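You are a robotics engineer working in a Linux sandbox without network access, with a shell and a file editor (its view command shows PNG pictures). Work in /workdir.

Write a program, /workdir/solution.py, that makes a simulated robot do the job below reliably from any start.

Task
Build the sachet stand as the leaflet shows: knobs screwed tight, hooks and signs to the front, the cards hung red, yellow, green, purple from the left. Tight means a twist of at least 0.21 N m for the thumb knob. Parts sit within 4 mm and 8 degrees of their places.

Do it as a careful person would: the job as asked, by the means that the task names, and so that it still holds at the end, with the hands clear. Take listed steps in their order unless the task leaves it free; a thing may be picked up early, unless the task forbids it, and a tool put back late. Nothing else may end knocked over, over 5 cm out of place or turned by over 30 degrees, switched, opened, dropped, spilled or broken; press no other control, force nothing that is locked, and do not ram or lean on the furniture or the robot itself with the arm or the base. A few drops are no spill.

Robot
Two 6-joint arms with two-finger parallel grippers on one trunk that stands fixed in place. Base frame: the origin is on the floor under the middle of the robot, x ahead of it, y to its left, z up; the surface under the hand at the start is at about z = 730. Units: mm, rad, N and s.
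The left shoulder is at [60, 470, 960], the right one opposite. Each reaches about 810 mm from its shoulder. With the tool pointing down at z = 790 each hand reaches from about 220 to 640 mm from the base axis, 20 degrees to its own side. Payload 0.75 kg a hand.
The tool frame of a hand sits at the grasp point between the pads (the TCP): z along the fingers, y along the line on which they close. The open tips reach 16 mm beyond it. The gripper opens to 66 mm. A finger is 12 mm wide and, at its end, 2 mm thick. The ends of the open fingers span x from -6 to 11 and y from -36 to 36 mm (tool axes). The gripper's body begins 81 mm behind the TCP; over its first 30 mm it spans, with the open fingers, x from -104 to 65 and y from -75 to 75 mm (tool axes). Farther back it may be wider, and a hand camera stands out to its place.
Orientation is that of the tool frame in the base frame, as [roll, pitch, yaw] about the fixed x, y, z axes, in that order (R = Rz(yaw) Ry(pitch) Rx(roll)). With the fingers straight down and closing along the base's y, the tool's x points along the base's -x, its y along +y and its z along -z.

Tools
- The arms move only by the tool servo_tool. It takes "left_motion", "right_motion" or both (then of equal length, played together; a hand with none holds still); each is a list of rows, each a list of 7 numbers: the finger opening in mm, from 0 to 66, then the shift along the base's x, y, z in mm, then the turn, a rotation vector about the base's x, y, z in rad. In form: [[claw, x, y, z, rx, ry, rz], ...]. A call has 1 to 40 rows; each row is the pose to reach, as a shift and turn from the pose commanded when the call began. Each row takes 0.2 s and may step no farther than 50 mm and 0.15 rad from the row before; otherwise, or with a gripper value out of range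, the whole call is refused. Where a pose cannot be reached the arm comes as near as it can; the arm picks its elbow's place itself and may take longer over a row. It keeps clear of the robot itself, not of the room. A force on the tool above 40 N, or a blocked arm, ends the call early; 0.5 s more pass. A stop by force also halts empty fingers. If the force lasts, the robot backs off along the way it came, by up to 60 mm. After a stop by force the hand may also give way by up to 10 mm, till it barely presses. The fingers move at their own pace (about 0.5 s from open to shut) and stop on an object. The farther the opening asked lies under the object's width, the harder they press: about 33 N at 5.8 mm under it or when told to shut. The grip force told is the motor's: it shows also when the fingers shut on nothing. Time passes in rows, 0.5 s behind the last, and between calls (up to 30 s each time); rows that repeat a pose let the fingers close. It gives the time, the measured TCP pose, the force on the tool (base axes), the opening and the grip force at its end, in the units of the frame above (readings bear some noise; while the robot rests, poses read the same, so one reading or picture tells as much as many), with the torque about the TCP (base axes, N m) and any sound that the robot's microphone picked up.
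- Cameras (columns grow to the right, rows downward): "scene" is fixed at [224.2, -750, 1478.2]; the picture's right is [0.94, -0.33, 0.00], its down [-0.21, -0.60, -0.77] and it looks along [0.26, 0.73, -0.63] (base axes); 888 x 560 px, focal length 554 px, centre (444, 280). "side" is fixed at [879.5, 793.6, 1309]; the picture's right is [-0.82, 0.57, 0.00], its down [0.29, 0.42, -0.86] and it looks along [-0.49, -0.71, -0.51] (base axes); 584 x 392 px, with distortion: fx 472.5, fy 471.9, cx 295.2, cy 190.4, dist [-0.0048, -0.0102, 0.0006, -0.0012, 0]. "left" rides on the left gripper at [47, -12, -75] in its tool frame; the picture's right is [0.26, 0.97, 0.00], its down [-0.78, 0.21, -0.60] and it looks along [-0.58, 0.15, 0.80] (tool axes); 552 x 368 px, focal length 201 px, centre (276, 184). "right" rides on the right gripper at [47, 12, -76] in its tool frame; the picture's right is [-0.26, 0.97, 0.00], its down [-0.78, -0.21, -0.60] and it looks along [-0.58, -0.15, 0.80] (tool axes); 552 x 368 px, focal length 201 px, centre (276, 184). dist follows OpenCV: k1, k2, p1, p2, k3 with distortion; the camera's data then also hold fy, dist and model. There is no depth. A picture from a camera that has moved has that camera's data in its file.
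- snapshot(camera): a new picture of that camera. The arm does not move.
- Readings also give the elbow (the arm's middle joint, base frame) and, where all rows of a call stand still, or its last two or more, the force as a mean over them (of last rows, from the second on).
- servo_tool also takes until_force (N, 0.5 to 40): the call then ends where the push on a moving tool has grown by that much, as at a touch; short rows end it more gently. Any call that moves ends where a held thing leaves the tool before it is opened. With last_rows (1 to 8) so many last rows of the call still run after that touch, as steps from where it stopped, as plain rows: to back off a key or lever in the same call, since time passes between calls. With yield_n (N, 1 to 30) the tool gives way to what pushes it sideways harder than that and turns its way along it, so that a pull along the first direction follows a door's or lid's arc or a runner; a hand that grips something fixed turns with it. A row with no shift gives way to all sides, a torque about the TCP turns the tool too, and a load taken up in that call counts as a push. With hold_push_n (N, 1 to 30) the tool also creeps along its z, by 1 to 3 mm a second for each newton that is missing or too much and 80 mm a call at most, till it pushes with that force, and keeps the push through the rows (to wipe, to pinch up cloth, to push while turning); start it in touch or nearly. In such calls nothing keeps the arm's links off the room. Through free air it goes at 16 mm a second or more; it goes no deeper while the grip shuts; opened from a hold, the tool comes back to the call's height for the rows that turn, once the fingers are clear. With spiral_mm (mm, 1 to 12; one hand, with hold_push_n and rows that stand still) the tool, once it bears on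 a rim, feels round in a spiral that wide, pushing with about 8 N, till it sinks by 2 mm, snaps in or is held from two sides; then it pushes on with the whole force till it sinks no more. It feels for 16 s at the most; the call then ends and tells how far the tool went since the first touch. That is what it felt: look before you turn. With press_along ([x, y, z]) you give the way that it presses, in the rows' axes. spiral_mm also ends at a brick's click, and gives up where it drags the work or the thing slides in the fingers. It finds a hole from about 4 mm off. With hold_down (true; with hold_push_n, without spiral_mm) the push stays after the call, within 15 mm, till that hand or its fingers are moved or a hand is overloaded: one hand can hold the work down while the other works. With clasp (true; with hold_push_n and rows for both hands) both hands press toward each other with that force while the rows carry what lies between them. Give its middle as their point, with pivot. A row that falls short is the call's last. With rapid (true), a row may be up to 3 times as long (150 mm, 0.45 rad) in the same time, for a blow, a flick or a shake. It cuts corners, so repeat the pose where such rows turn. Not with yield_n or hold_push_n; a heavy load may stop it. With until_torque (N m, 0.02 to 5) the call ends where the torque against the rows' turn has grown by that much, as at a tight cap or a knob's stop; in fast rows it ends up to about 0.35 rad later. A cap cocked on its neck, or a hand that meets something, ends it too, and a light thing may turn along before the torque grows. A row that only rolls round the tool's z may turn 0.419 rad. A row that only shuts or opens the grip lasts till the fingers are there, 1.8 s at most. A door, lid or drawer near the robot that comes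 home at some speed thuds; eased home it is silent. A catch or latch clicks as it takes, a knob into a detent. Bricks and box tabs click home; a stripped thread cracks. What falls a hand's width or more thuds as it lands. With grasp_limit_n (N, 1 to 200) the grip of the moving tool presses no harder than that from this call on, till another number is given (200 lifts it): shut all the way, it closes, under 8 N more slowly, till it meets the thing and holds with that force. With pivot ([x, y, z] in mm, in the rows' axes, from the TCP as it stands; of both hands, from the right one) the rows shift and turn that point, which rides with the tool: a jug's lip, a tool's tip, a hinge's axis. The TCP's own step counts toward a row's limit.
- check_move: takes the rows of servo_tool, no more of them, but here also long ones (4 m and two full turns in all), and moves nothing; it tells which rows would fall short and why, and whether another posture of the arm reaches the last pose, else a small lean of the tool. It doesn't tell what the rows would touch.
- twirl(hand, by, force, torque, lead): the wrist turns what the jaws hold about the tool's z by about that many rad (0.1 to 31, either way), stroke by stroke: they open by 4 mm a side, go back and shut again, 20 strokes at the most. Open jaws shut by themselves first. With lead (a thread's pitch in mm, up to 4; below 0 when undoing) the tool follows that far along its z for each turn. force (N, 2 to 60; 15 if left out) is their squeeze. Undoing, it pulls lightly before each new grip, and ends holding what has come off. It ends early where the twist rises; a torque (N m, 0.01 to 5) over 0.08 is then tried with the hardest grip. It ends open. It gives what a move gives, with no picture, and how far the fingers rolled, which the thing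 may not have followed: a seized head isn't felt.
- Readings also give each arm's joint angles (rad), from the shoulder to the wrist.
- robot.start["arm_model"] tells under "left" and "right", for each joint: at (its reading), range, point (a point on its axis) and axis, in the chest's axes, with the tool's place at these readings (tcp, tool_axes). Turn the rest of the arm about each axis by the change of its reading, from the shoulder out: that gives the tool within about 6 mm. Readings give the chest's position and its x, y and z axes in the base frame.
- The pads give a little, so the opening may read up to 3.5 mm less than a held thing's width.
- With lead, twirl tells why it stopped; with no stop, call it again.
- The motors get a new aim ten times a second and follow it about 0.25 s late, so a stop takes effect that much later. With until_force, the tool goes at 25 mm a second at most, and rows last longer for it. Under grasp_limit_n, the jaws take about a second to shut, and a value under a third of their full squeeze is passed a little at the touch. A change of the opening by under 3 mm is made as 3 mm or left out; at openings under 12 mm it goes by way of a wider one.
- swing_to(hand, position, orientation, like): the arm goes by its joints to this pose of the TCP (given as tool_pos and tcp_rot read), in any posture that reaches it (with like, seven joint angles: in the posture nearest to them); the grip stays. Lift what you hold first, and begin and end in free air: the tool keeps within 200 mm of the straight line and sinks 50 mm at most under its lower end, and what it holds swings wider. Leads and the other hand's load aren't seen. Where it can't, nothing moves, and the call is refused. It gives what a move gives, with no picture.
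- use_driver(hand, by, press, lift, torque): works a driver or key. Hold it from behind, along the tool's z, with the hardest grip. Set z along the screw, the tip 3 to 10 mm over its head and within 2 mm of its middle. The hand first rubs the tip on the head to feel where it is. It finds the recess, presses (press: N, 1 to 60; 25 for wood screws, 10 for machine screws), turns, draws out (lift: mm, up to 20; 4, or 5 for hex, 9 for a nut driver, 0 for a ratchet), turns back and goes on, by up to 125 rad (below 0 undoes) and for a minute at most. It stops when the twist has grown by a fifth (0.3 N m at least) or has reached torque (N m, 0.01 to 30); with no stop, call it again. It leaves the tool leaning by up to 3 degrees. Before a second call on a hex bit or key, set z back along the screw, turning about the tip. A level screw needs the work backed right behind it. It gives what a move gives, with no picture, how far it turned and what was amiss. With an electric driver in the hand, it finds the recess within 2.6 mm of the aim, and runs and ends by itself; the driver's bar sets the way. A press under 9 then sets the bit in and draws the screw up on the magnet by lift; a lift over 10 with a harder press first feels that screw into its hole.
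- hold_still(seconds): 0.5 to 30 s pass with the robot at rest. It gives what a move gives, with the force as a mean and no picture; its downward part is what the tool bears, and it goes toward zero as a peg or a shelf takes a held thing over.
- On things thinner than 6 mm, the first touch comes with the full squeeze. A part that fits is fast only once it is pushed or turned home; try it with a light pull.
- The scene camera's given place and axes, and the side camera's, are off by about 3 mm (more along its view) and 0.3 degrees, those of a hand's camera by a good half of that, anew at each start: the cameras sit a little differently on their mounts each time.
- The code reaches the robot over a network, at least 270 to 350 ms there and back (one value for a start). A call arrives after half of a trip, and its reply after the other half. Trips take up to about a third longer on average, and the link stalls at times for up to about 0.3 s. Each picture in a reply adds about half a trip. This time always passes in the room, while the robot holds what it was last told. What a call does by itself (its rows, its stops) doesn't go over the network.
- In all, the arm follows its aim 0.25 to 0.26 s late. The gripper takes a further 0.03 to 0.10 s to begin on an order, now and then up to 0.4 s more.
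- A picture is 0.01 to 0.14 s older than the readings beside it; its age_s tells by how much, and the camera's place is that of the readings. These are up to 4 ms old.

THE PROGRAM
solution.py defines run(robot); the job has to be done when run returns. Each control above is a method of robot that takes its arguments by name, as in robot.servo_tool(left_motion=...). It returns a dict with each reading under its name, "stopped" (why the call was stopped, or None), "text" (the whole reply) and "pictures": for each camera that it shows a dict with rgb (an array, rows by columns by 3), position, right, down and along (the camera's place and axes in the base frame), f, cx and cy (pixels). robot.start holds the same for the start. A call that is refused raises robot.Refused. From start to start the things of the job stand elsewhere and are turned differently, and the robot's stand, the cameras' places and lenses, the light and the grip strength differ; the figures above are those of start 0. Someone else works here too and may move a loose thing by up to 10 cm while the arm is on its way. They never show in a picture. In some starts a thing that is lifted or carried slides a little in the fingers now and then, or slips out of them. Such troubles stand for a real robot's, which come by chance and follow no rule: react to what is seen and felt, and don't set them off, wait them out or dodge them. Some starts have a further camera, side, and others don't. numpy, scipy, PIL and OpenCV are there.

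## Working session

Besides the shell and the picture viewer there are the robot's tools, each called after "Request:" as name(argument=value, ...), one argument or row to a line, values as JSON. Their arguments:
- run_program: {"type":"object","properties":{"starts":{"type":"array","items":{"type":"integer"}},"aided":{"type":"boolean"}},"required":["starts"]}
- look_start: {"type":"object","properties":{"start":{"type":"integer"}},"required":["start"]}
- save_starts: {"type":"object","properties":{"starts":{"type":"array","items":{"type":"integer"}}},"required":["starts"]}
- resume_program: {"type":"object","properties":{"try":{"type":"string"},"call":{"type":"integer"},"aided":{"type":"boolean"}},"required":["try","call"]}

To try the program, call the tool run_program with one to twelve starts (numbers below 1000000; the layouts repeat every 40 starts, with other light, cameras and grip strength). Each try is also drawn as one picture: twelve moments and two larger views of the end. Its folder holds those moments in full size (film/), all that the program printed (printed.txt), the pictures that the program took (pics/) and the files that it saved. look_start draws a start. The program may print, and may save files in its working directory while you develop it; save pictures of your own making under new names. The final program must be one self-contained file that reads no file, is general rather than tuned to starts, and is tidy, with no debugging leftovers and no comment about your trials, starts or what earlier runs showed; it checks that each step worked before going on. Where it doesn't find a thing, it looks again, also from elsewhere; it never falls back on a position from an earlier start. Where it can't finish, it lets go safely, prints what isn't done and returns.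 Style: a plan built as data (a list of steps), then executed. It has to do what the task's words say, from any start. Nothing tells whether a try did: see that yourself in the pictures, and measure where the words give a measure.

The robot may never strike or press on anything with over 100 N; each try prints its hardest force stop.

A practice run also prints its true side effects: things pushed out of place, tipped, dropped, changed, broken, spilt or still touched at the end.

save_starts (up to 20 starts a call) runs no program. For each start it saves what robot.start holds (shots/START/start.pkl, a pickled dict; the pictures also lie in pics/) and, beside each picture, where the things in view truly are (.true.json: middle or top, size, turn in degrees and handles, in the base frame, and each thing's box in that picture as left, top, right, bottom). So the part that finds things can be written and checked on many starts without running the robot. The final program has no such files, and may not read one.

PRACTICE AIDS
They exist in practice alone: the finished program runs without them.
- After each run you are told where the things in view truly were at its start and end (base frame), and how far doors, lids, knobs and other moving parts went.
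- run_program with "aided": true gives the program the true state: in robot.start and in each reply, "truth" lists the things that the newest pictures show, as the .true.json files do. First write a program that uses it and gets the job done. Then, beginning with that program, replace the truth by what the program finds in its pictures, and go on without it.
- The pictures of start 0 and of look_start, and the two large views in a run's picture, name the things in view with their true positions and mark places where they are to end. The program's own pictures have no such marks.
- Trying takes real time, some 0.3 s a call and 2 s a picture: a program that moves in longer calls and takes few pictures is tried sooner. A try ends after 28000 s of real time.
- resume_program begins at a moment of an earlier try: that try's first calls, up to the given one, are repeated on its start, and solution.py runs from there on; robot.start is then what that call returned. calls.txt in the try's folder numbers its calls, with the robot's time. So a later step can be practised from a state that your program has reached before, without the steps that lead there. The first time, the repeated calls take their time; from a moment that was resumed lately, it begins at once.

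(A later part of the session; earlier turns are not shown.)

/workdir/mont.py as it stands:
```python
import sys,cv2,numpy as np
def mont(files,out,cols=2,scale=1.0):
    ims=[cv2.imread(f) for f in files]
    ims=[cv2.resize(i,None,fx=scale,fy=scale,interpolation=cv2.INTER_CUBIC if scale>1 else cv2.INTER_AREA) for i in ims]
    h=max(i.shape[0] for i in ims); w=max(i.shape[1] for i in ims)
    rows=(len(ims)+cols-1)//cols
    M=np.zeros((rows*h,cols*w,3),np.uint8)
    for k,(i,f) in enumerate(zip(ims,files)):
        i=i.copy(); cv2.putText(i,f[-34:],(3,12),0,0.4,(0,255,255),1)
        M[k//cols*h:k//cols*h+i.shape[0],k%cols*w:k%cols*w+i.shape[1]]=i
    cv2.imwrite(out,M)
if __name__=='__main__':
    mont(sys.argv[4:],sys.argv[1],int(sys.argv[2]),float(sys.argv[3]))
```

```bash
cd /workdir; ls -R runs/004_start0 | head -50; head -30 runs/004_start0/printed.txt; cat runs/004_start0/calls.txt | cut -c1-200; python3 mont.py v/a.png 3 1.2 runs/004_start0/pics/*_right.png
```

```text
runs/004_start0:
calls.txt
film
film.png
pics
printed.txt
solution.py

runs/004_start0/film:
00_0s.png
01_0s.png
02_5s.png
03_5s.png
04_5s.png
05_5s.png
06_10s.png
07_10s.png
08_10s.png
09_10s.png
10_15s.png
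11_15s.png

runs/004_start0/pics:
000_left.json
000_left.png
000_right.json
000_right.png
000_scene.json
000_scene.png
000_side.json
000_side.png
003_right.json
003_right.png
006_right.json
006_right.png
008_right.json
008_right.png
010_right.json
010_right.png
013_right.json
013_right.png
015_right.json
015_right.png
/workdir/runs/004_start0 ['.link', 'solution.py', 'printed.txt', 'pics'] True 2
['Refused', 'start']
move 1.6561496257781982 None [350, 350, 1050]
clock: 2.5
left_tool_pos: [350.6, 347.8, 1051.0]
left_tcp_rot: [3.14, -0.016, 3.14]
left_wrist_force: [13.9, -6.1, 6.8]
left_torque: [0.28, 0.4, 0.03]
left_finger_gap: 66.0
left_grasp_force: 0.0
left_joint angles: [0.394, -0.134, 0.0, 1.752, 0.003, 1.539, 0.393]
left_elbow: [78.1, 462.9, 1264.8]
right_tool_pos: [344.8, -79.4, 999.9]
right_tcp_rot: [-3.133, -0.007, -3.14]
right_wrist_force: [4.3, 5.0, 3.3]
right_torque: [-0.31, 0.26, 0.0]
right_finger_gap: 66.0
right_grasp_force: 0.1
right_joint angles: [0.941, 0.457, 0.0, 1.124, 0.0, 1.571, 0.939]
right_elbow: [170.0, -319.9, 1203.1]
left joints allow a turn about the tool's z of: [3.316, -2.618]
chest position: [-0.1, 0.2, 960.2]
chest axes: [[1.0, 0.0, 0.0], [0.0, 1.0, 0.0], [0.0, 0.0, 1.0]]
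move 1.566929578781128 None [560, -50, 950]
clock: 4.9
left_tool_pos: [350.1, 348.4, 1050.2]
left_tcp_rot: [-3.138, -0.016, 3.141]
left_wrist_force: [12.3, -6.8, 6.1]
left_torque: [0.24, 0.35, 0.02]
left_finger_gap: 66.0
1 2.5 s servo_tool
2 4.9 s servo_tool
3 5.2 s snapshot
4 6.7 s servo_tool
5 6.9 s snapshot
6 8.1 s servo_tool
7 8.4 s snapshot
8 10.1 s servo_tool
9 10.4 s snapshot
10 12.0 s servo_tool
11 12.3 s snapshot
12 14.0 s servo_tool
13 14.3 s snapshot
14 14.7 s check_move
```

View /workdir/v/a.png

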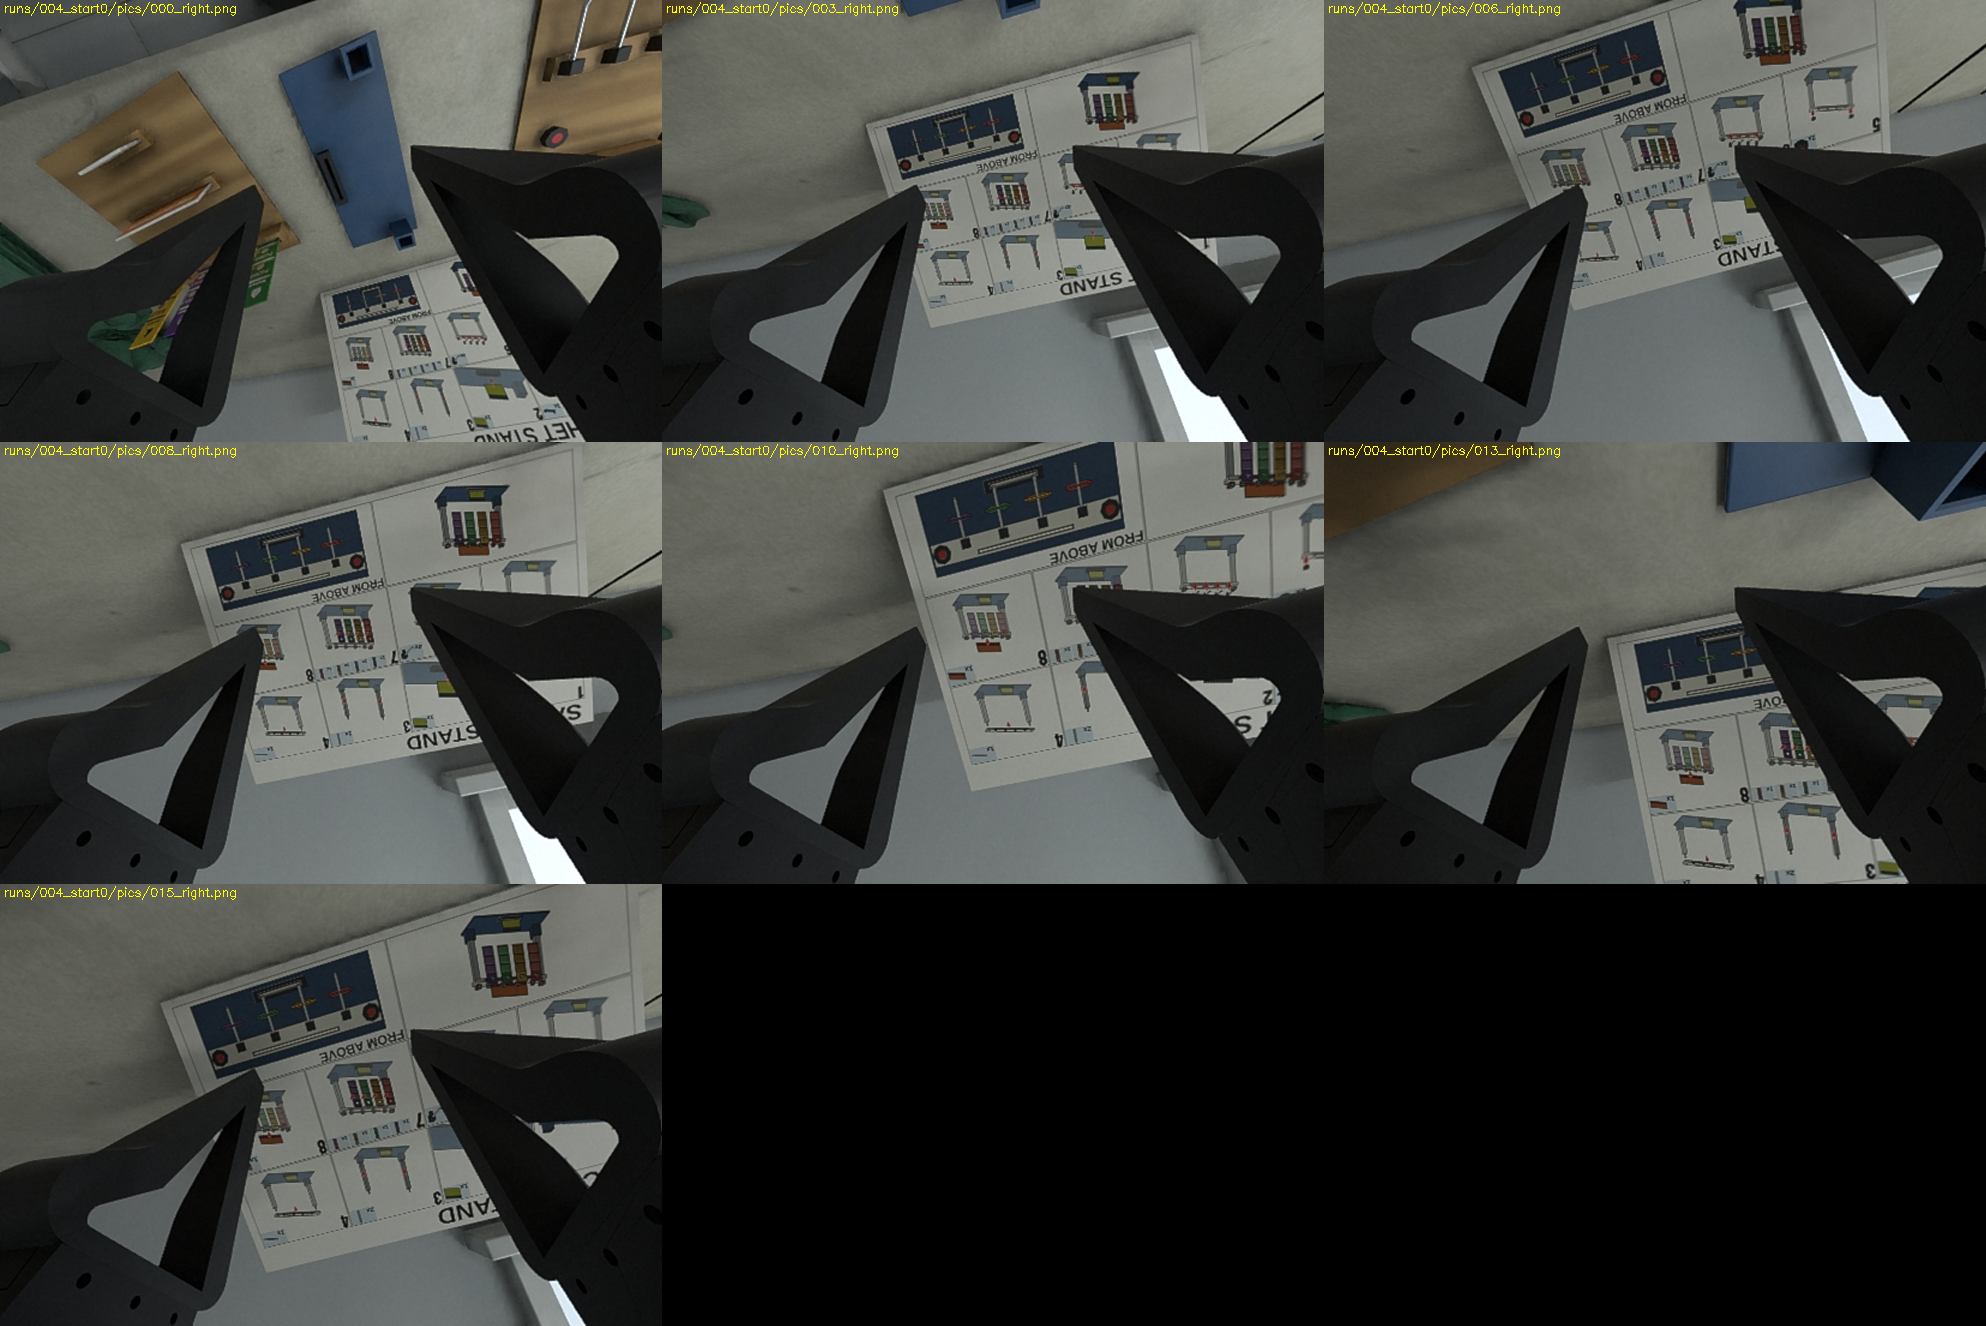

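```bash
cd /workdir; python3 -c "
import cv2,numpy as np
a=cv2.imread('runs/004_start0/pics/010_right.png')[0:300,170:552][::-1,::-1]
b=cv2.imread('runs/004_start0/pics/015_right.png')[0:330,120:552][::-1,::-1]
a=cv2.resize(a,None,fx=2.6,fy=2.6,interpolation=cv2.INTER_CUBIC); b=cv2.resize(b,(int(432*a.shape[0]/330),a.shape[0]),interpolation=cv2.INTER_CUBIC)
cv2.imwrite('v/a.png',np.clip(np.hstack([a,b])*1.5,0,255))
"
```

```text
[ WARN:0@0.071] global loadsave.cpp:1063 imwrite_ Unsupported depth image for selected encoder is fallbacked to CV_8U.
```

View /workdir/v/a.png

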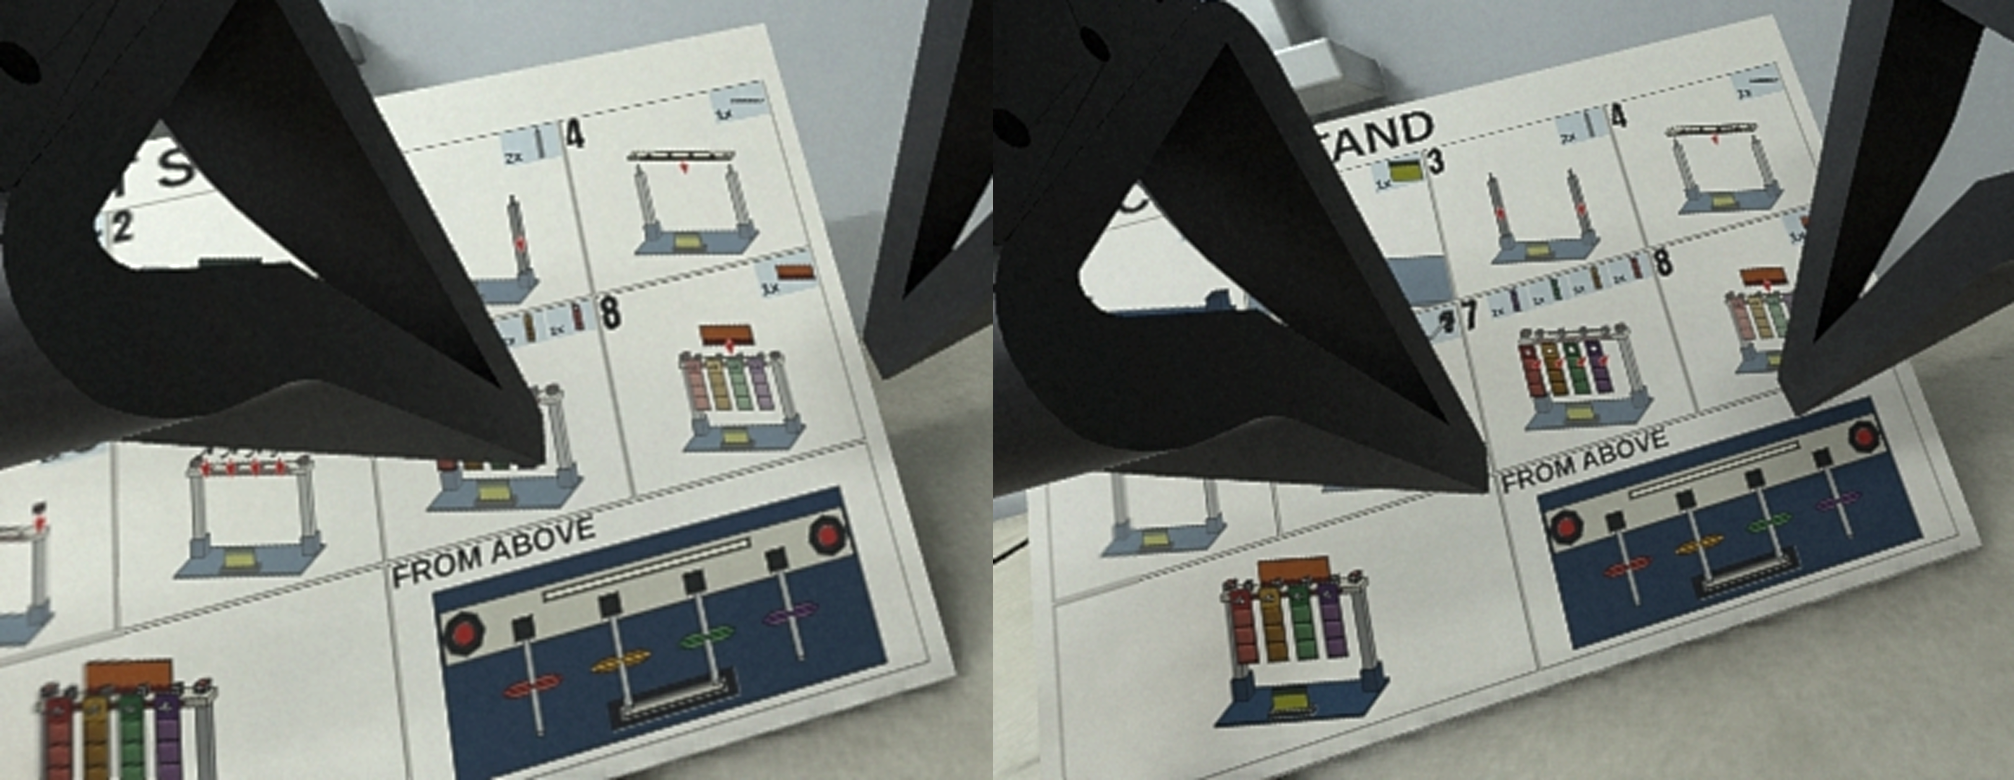

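```bash
cd /workdir; mkdir -p dev; cat > dev/kin.py <<'E'
import numpy as np, pickle, time
from scipy.spatial.transform import Rotation as Rot
def Rx(a): c,s=np.cos(a),np.sin(a); return np.array([[1,0,0],[0,c,-s],[0,s,c]])
def Ry(a): c,s=np.cos(a),np.sin(a); return np.array([[c,0,s],[0,1,0],[-s,0,c]])
def Rz(a): c,s=np.cos(a),np.sin(a); return np.array([[c,-s,0],[s,c,0],[0,0,1]])
rad=np.radians; deg=np.degrees
def TT(R=None,p=(0,0,0)):
    T=np.eye(4)
    if R is not None: T[:3,:3]=R
    T[:3,3]=p; return T
def inv(T): return TT(T[:3,:3].T,-T[:3,:3].T@T[:3,3])
def rv(R): return Rot.from_matrix(R).as_rotvec()
def ex(w): return Rot.from_rotvec(w).as_matrix()
def pose(r,h): return TT(Rot.from_euler('xyz',r[h+'_tcp_rot']).as_matrix(),r[h+'_tool_pos'])
def joints(r,h): return np.array(r[h+'_joint angles'])[[0,1,3,4,5,6]]
SG={'left':-1,'right':1}
LO=np.array([-3.054,-1.815,0.035,-3.054,-1.833,-3.054]); HI=np.array([3.054,1.222,3.107,3.054,2.199,3.054])
UP=np.array([59.55,0,300.]); FORE=300.; HAND=199.7
def chain(h,q):
    s=SG[h]; p=np.array([60,-470.*s,960]); out=[]
    R=Rz(s*q[0]); out.append((p,s*R[:,2])); out.append((p,R[:,1]))
    R=R@Ry(q[1]); p=p+R@UP; out.append((p,R[:,1]))
    R=R@Ry(q[2]); p=p+R[:,2]*FORE; out.append((p,s*R[:,2]))
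    R=R@Rz(s*q[3]); out.append((p,R[:,1]))
    R=R@Ry(q[4]); out.append((p,s*R[:,2]))
    R=R@Rz(s*q[5]); return TT(R,p+R[:,2]*HAND),out
def fk(h,q): return chain(h,q)[0]
def jac(h,q):
    T,o=chain(h,q)
    return np.array([np.r_[np.cross(a,T[:3,3]-p),a] for p,a in o]).T
def ik(h,T,flip=False):
    s=SG[h]; w=T[:3,3]-T[:3,2]*HAND-[60,-470.*s,960]
    q1=np.arctan2(w[1],w[0]); r=np.hypot(w[0],w[1]); d=np.linalg.norm(w); L=np.linalg.norm(UP); a0=np.arctan2(UP[0],UP[2])
    c=(d*d-L*L-FORE**2)/(2*L*FORE)
    if abs(c)>1: return None
    e=np.arccos(c); q2=np.arctan2(r,w[2])-np.arctan2(FORE*np.sin(e),L+FORE*np.cos(e))-a0; q3=e+a0
    M=(Rz(q1)@Ry(q2+q3)).T@T[:3,:3]
    g=-1 if flip else 1
    q5=g*np.arccos(np.clip(M[2,2],-1,1)); q4=np.arctan2(g*M[1,2],g*M[0,2]); q6=np.arctan2(g*M[2,1],-g*M[2,0])
    return np.array([s*q1,q2,q3,s*q4,q5,s*q6])
def margin(q): return -9 if q is None else min((q-LO).min(),(HI-q).min())
DOWN=np.diag([-1.,1,-1])
CAM={'left':TT(np.array([[0.26,0.97,0],[-0.78,0.21,-0.6],[-0.58,0.15,0.8]]).T,[47,-12,-75]),'right':TT(np.array([[-0.26,0.97,0],[-0.78,-0.21,-0.6],[-0.58,-0.15,0.8]]).T,[47,12,-76])}
def campose(p): return TT(Rot.from_matrix(np.array([p['right'],p['down'],p['along']]).T).as_matrix(),p['position'])
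class Log:
    def __init__(s,robot):
        s.robot=robot; s.r=robot.start; s.log=[('start',{},robot.start)]
        s.cmd={h:pose(s.r,h) for h in SG}; s.g={h:66 for h in SG}
    def call(s,name,**k):
        r=getattr(s.robot,name)(**k)
        if 'left_tool_pos' in r: s.r=r
        s.log.append((name,dict(k,cmd={h:s.cmd[h].copy() for h in SG},state=s.r),r)); return r
    def save(s): pickle.dump(s.log,open('log.pkl','wb'))
    def snap(s,c): return s.call('snapshot',camera=c)
    def rows(s,h,Ts,g=None,**k):
        if g is not None: s.g[h]=g
        for i in range(0,len(Ts),40):
            C=s.cmd[h]; part=Ts[i:i+40]
            rows=[[float(x) for x in (s.g[h],*(T[:3,3]-C[:3,3]),*rv(T[:3,:3]@C[:3,:3].T))] for T in part]
            s.cmd[h]=part[-1].copy()
            r=s.call('servo_tool',**{h+'_motion':rows},**k)
            if r['stopped'] or 'out of reach' in r['text']: print('!!',r['stopped'],[l for l in r['text'].split('\n') if 'reach' in l])
        return r
    def line(s,h,T,g=None,v=30,hold=0,**k):
        C=s.cmd[h]; d=T[:3,3]-C[:3,3]; w=rv(T[:3,:3]@C[:3,:3].T)
        n=int(max(np.linalg.norm(d)/v,np.linalg.norm(w)/0.12))+1
        return s.rows(h,[TT(ex(w*(i+1)/n)@C[:3,:3],C[:3,3]+d*(i+1)/n) for i in range(n)]+[T]*hold,g,**k)
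E
python3 - <<'E'
import sys; sys.path.insert(0,'dev')
from kin import *
for n in (0,1,2,3):
  s=pickle.load(open(f'shots/{n}/start.pkl','rb'))
  for h in SG:
    q=np.array(s['arm_model'][h]['at'])[[0,1,3,4,5,6]]
    T=fk(h,q); print(np.round(T[:3,3]-[0,0,960]-s['arm_model'][h]['tcp'],2), np.round(ik(h,T)-q,5), np.round(inv(pose(s,h))@campose(s['pictures'][h]),4)[:3].tolist())
E
```

```text
[-0.04  0.02 -0.02] [ 0.  0. -0.  0.  0.  0.] [[0.2551, -0.7767, -0.576, 45.9608], [0.9669, 0.2043, 0.1527, -14.0586], [-0.001, -0.5959, 0.8031, -76.9244]]
[-0.1   0.01  0.05] [ 0.  0. -0.  0.  0.  0.] [[-0.257, -0.7762, -0.5757, 46.5129], [0.9664, -0.2071, -0.1521, 13.5634], [-0.0012, -0.5954, 0.8034, -76.5242]]
[-0.09  0.03 -0.01] [-0. -0.  0.  0.  0. -0.] [[0.2568, -0.7767, -0.5751, 48.2186], [0.9665, 0.2061, 0.1532, -11.1709], [-0.0005, -0.5952, 0.8036, -76.6397]]
[-0.06  0.02  0.08] [ 0.  0. -0. -0.  0.  0.] [[-0.2554, -0.7769, -0.5755, 47.5619], [0.9668, -0.2053, -0.1519, 11.7666], [-0.0001, -0.5952, 0.8036, -76.3921]]
[-0.05  0.01  0.04] [ 0.  0. -0.  0.  0.  0.] [[0.2549, -0.7755, -0.5776, 46.5987], [0.967, 0.2043, 0.1524, -14.3129], [-0.0002, -0.5974, 0.8019, -76.9701]]
[-0.13  0.03  0.13] [ 0. -0.  0. -0.  0. -0.] [[-0.2563, -0.7749, -0.5778, 46.5425], [0.9666, -0.2052, -0.1536, 13.1702], [0.0004, -0.5979, 0.8016, -76.2646]]
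[-0.02  0.02  0.03] [ 0. -0.  0. -0.  0.  0.] [[0.2561, -0.7762, -0.5762, 46.3268], [0.9667, 0.2071, 0.1507, -11.7669], [0.0024, -0.5956, 0.8033, -76.3318]]
[-0.06  0.    0.08] [ 0. -0.  0. -0.  0.  0.] [[-0.2561, -0.7753, -0.5774, 47.5144], [0.9666, -0.2043, -0.1545, 12.4717], [0.0018, -0.5977, 0.8017, -76.3532]]
```

```bash
cd /workdir; python3 - <<'E'
import sys; sys.path.insert(0,'dev')
from kin import *
import cv2
M={h:[] for h in SG}
for n in range(40):
  s=pickle.load(open(f'shots/{n}/start.pkl','rb'))
  for h in SG: M[h].append(inv(pose(s,h))@campose(s['pictures'][h]))
for h in SG:
    A=np.array(M[h]); R=Rot.from_matrix(A[:,:3,:3]); m=R.mean()
    print(h,A[:,:3,3].mean(0).round(2),A[:,:3,3].std(0).round(2),m.as_matrix().round(4).tolist(),deg((m.inv()*R).as_rotvec().std(0)).round(3))
rows=[]
for h in SG:
  row=[]
  for n in range(8):
    s=pickle.load(open(f'shots/{n}/start.pkl','rb')); im=s['pictures'][h]['rgb'][:,:,::-1]
    c=im[110:180,195:235] if h=='right' else im[105:175,185:225]
    d=im[105:175,330:370] if h=='right' else im[140:210,320:360]
    row.append(np.vstack([c,d]))
  rows.append(np.hstack(row))
cv2.imwrite('v/a.png',cv2.resize(np.clip(np.vstack(rows)*1.6,0,255).astype('uint8'),None,fx=4,fy=4,interpolation=cv2.INTER_NEAREST))
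# mean image of the fingers
out=[]
for h in SG:
    A=np.array([pickle.load(open(f'shots/{n}/start.pkl','rb'))['pictures'][h]['rgb'][:,:,::-1] for n in range(40)]).astype(float)
    out.append(np.clip(A.mean(0)*2,0,255))
cv2.imwrite('v/b.png',cv2.resize(np.hstack(out).astype('uint8'),None,fx=1.7,fy=1.7,interpolation=cv2.INTER_CUBIC))
E
```

```text
left [ 47.17 -12.62 -76.64] [1.14 1.13 0.23] [[0.2559, -0.7758, -0.5768], [0.9667, 0.2054, 0.1527], [0.0, -0.5967, 0.8025]] [0.058 0.061 0.06 ]
right [ 47.07  12.52 -76.38] [0.6  0.61 0.2 ] [[-0.2561, -0.7757, -0.5768], [0.9667, -0.2056, -0.1527], [-0.0001, -0.5967, 0.8025]] [0.054 0.057 0.052]
```

View /workdir/v/b.png

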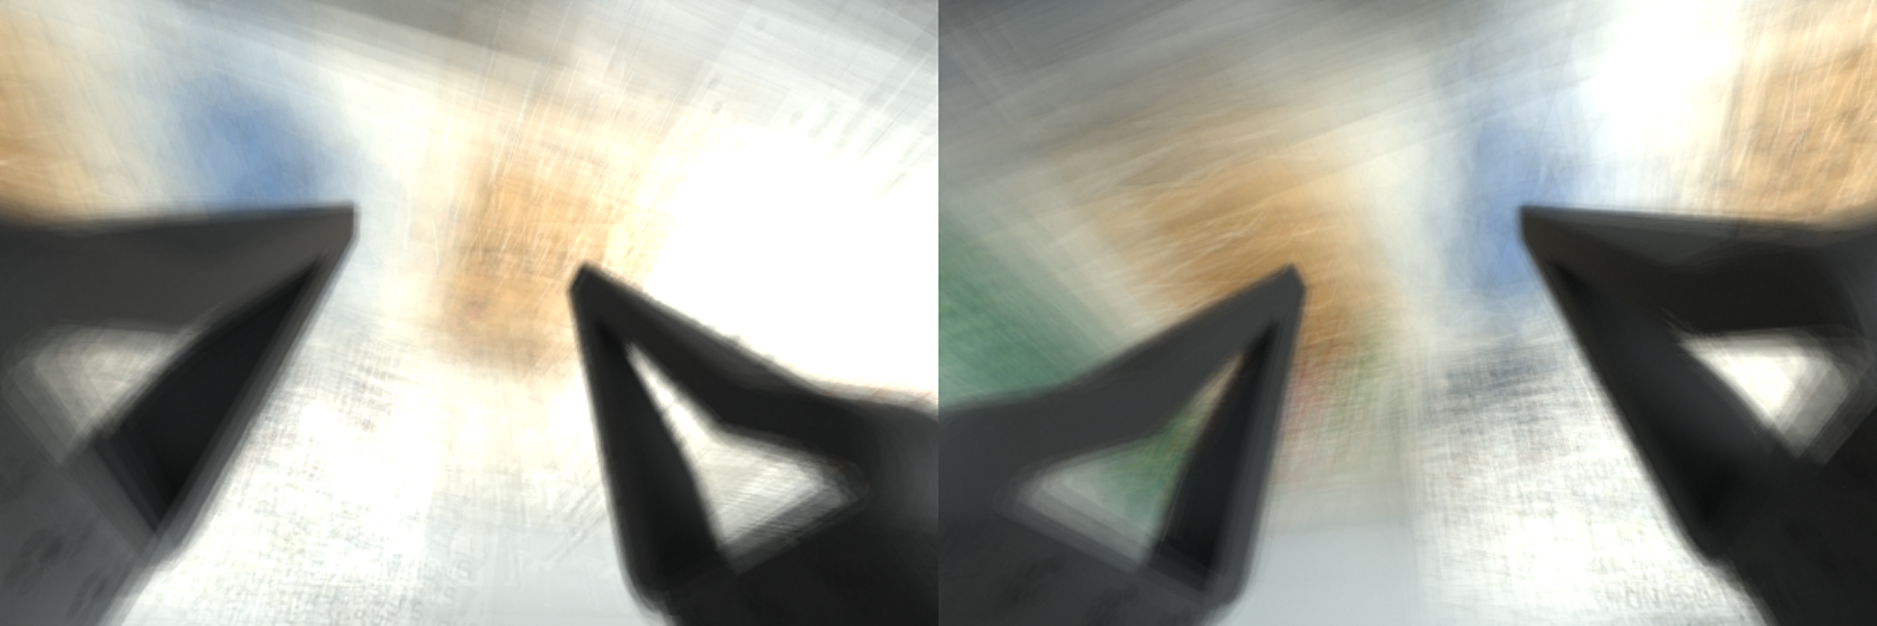

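```bash
cd /workdir; cat >> dev/kin.py <<'E'
def tool(p,az=0,tilt=0,roll=0):
    """fingers lean by tilt toward azimuth az; roll about tool z"""
    return TT(Rz(rad(az))@Ry(-rad(tilt))@DOWN@Rz(rad(roll)),p)
def jmove(L,h,T,g=None,hold=0):
    q0=ik(h,L.cmd[h]); q1=ik(h,T)
    assert margin(q1)>0,(h,q1)
    n=2
    while True:
        Ts=[fk(h,q0+(q1-q0)*i/n) for i in range(n+1)]
        if all(np.linalg.norm(a[:3,3]-b[:3,3])<35 and np.linalg.norm(rv(a[:3,:3]@b[:3,:3].T))<0.14 for a,b in zip(Ts,Ts[1:])): break
        n+=1
    return L.rows(h,Ts[1:]+[T]*hold,g)
E
cat > solution.py <<'E'
import sys; sys.path.insert(0,'/workdir/dev')
from kin import *
V=[('right',[300,-350,1000],0,0,0),
('left',[330,250,900],0,0,0),('left',[380,250,830],0,0,0),('left',[360,290,800],0,0,0),('left',[360,240,800],-50,20,0),('left',[370,230,790],-70,40,0),('left',[340,250,810],-90,0,0),('left',[300,290,800],0,30,0),
('left',[400,300,820],100,0,0),('left',[400,280,820],150,0,0),
('left',[330,410,820],0,0,0),('left',[400,410,810],0,0,0),('left',[440,410,810],60,0,0),('left',[380,400,800],70,25,0),('left',[420,440,800],-60,10,0),
('left',[460,230,800],0,0,0),('left',[460,220,780],-20,45,0),('left',[470,250,820],20,30,0),('left',[470,320,950],0,50,0),('left',[500,320,1010],0,20,0),('left',[535,320,1020],0,0,0),
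('left',[400,150,1000],-40,0,0),('left',[400,110,830],-40,10,0),('left',[450,90,820],-50,30,0),('left',[420,50,850],-50,35,0),('left',[330,300,1050],0,0,0),
('right',[400,-100,850],40,10,0),('right',[470,-130,820],40,30,0),('right',[470,-30,830],50,45,0),('right',[300,-300,900],0,0,0),('right',[310,-316,810],0,30,0),('right',[350,-316,830],70,0,0),('right',[420,-316,850],-70,0,0),
('right',[490,-316,870],0,45,0),('right',[520,-300,900],0,60,0),('right',[560,-340,930],0,0,0),('right',[560,-380,930],70,0,0),('right',[300,-350,1000],0,0,0)]
def run(robot):
    L=Log(robot)
    for h,p,az,t,r in V:
        T=tool(p,az,t,r)
        if margin(ik(h,T))<0.02: print('skip',h,p); continue
        jmove(L,h,T,hold=1); L.snap(h)
        E=inv(T)@pose(L.r,h)
        print(len(L.log),h,p,(pose(L.r,h)[:3,3]-p).round(1),deg(rv(E[:3,:3])).round(1),L.r[h+'_wrist_force'])
    L.snap('scene'); L.save()
E
```

```text
(no output)
```

Request:
run_program(
  starts=[17],
  aided=true,
)

```text
start 17: the program ran to its end; ended at 128 s after 75 calls; force stops 0; side effects: none; picture: runs/005_start17/film.png
truly, at the start (base frame, mm): sachet stand foot middle [488.0, -6.0, 755.0], turned 120.0 degrees; sachet price plate middle [350.0, -316.0, 764.0], turned -90.0 degrees; cross bar middle [428.0, 418.0, 753.0], turned -1.0 degrees; square post middle [538.0, 364.0, 851.0], turned -91.0 degrees; square post middle [537.0, 294.0, 851.0], turned -91.0 degrees; display hook middle [352.0, 361.0, 754.0], turned -91.0 degrees; display hook middle [351.0, 313.0, 754.0], turned -91.0 degrees; display hook middle [351.0, 265.0, 754.0], turned -91.0 degrees; display hook middle [351.0, 217.0, 754.0], turned -91.0 degrees; spice header middle [440.0, -315.0, 769.0],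 turned -90.0 degrees; chilli sachet card middle [565.0, -282.0, 813.0], turned -90.0 degrees; turmeric sachet card middle [566.0, -410.0, 813.0], turned -90.0 degrees; mint sachet card middle [565.0, -218.0, 813.0], turned -90.0 degrees; masala sachet card middle [566.0, -346.0, 813.0], turned -90.0 degrees; thumb knob middle [541.0, 229.0, 746.0], turned -91.0 degrees; thumb knob middle [471.0, 230.0, 746.0], turned -91.0 degrees
truly, at the end (base frame, mm): sachet stand foot middle [488.0, -6.0, 755.0], turned 120.0 degrees; sachet price plate middle [350.0, -316.0, 764.0], turned -90.0 degrees; cross bar middle [470.0, 391.0, 753.0], turned -3.0 degrees; square post middle [578.0, 330.0, 851.0], turned -94.0 degrees; square post middle [573.0, 260.0, 851.0], turned -94.0 degrees; display hook middle [392.0, 337.0, 753.0], turned -94.0 degrees; display hook middle [389.0, 289.0, 753.0], turned -94.0 degrees; display hook middle [386.0, 241.0, 753.0], turned -94.0 degrees; display hook middle [383.0, 194.0, 754.0], turned -94.0 degrees; spice header middle [440.0, -315.0, 769.0], turned -90.0 degrees; chilli sachet card middle [565.0, -282.0, 813.0], turned -90.0 degrees; turmeric sachet card middle [566.0, -410.0, 813.0], turned -90.0 degrees; mint sachet card middle [565.0, -218.0, 813.0], turned -90.0 degrees; masala sachet card middle [566.0, -346.0, 813.0], turned -90.0 degrees; thumb knob middle [573.0, 195.0, 746.0], turned -94.0 degrees; thumb knob middle [504.0, 200.0, 746.0], turned -94.0 degrees
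, -7.7]
13 left [370, 230, 790] [-0.1 -1.   8. ] [ 0.6 -0.6  0.3] [2.0, -2.9, 5.8]
15 left [340, 250, 810] [-8.4  5.6 -8.8] [2.6 0.6 0.1] [0.1, 1.0, -11.1]
17 left [300, 290, 800] [-1.9  2.7 -0.2] [-0.5  0.1  0.4] [6.8, -10.9, -8.4]
19 left [400, 300, 820] [-5.5  1.8  2.7] [ 0.1 -1.3  0.4] [-8.2, 2.6, 2.2]
skip left [400, 280, 820]
21 left [330, 410, 820] [-5.1  0.9 -1.2] [0.1 1.  0. ] [13.3, -4.2, -6.7]
23 left [400, 410, 810] [-6.   0.2  4.3] [ 0.4 -0.3  0. ] [-12.6, 1.4, 1.7]
25 left [440, 410, 810] [-5.9 -0.4  3. ] [ 0.4 -0.6  0.3] [-12.8, 1.4, 1.6]
27 left [380, 400, 800] [-3.1  2.2 -4.2] [-1.2 -0.7  0.7] [12.1, -4.9, -9.2]
29 left [420, 440, 800] [-8.7 -1.  -4.2] [ 2.5  0.4 -0.1] [-4.4, -1.1, -6.3]
31 left [460, 230, 800] [-6.3  3.9  2.8] [ 0.3 -0.1 -0. ] [-13.6, 10.1, 3.2]
33 left [460, 220, 780] [-1.7  4.3 -7.3] [-0.2  0.4 -0.4] [11.8, -7.4, -10.0]
35 left [470, 250, 820] [ -8.2   7.2 -15.4] [-1.4  0.6  1.2] [-0.5, 1.8, -8.9]
37 left [470, 320, 950] [-2.1 -1.  -7.6] [-0.1  0.9  0.2] [12.6, -10.1, -5.3]
39 left [500, 320, 1010] [-0.6  1.9  1.3] [ 0.3 -0.1  0. ] [-14.8, 5.1, -6.5]
41 left [535, 320, 1020] [-1.3 -0.4  1. ] [ 0.5 -0.3 -0.1] [-23.2, 6.0, -8.7]
43 left [400, 150, 1000] [  0.9   0.6 -14. ] [ 0.6  2.1 -0.3] [17.2, -15.2, 2.4]
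45 left [400, 110, 830] [1.6 2.5 5.8] [ 0.4 -0.3  0.1] [3.1, -2.3, 5.7]
47 left [450, 90, 820] [-1.3  0.9  5.5] [ 0.7 -0.4  0.3] [2.6, -2.5, 5.9]
49 left [420, 50, 850] [ -1.    7.3 -19.3] [ 0.5  2.1 -0. ] [13.5, -12.6, -6.2]
51 left [330, 300, 1050] [ 0.9 -4.2 -5.8] [-0.3  0.4  0.3] [13.0, -10.1, 2.1]
53 right [400, -100, 850] [-3.4 -6.4  2. ] [-1.1  0.8  0.4] [-11.2, -11.6, 2.6]
55 right [470, -130, 820] [-1.2 -0.5  6.4] [-1. -0.  0.] [2.1, 2.1, 4.7]
57 right [470, -30, 830] [-3.9 -5.8  3.8] [-1.   0.8  0.1] [-9.5, -7.3, 6.7]
59 right [300, -300, 900] [-0.9  0.   4.9] [-0.4  0.5 -0.3] [10.6, 8.1, -3.3]
61 right [310, -316, 810] [ 1.3 -1.4 11.6] [-0.9 -0.8  0.4] [1.7, 2.0, 4.6]
63 right [350, -316, 830] [-4.7 -3.2  6.2] [-1.3 -0.3  0. ] [-10.8, -4.4, -0.3]
65 right [420, -316, 850] [-4.7 -2.4  6. ] [-0.4 -0.6 -0.5] [-12.8, -5.3, 0.7]
67 right [490, -316, 870] [-3.2 -5.8 -6.6] [ 0.   1.1 -0.2] [12.7, 6.0, -5.8]
69 right [520, -300, 900] [-5.1 -5.5  2.7] [-1.   0.2 -0. ] [-7.6, -4.3, 4.0]
71 right [560, -340, 930] [-1.7 -3.2  3.1] [-1.1 -0.   0.1] [-21.8, -5.2, -3.1]
73 right [560, -380, 930] [-2.1 -0.1 -1.5] [-2.3 -0.1  0.1] [4.0, 0.9, 0.1]
75 right [300, -350, 1000] [-1.8 -0.6  2.3] [-0.4  0.7  0.1] [12.0, 5.0, 5.0]
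```

```bash
cd /workdir; cat > mont.py <<'E'
import sys,cv2,numpy as np,os
def mont(files,out,cols=2,scale=1.0,gain=1.0):
    ims=[cv2.imread(f) for f in files]
    ims=[cv2.resize(i,None,fx=scale,fy=scale,interpolation=cv2.INTER_CUBIC if scale>1 else cv2.INTER_AREA) for i in ims]
    h=max(i.shape[0] for i in ims); w=max(i.shape[1] for i in ims)
    rows=(len(ims)+cols-1)//cols
    M=np.zeros((rows*h,cols*w,3),np.uint8)
    for k,(i,f) in enumerate(zip(ims,files)):
        i=np.clip(255*(i/255.)**(1/gain),0,255).astype('uint8'); cv2.putText(i,os.path.basename(f) if 'shots' not in f else f[6:9],(3,12),0,0.45,(0,255,255),1)
        M[k//cols*h:k//cols*h+i.shape[0],k%cols*w:k%cols*w+i.shape[1]]=i
    cv2.imwrite(out,M)
if __name__=='__main__':
    mont(sys.argv[4:],sys.argv[1],int(sys.argv[2]),float(sys.argv[3]),1.3)
E
F=$(ls runs/005_start17/pics/*_left.png | tail -n +2); python3 mont.py v/a.png 3 1.1 $(echo $F | cut -d' ' -f1-12); python3 mont.py v/b.png 3 1.1 $(echo $F | cut -d' ' -f13-24)
```

```text
(no output)
```

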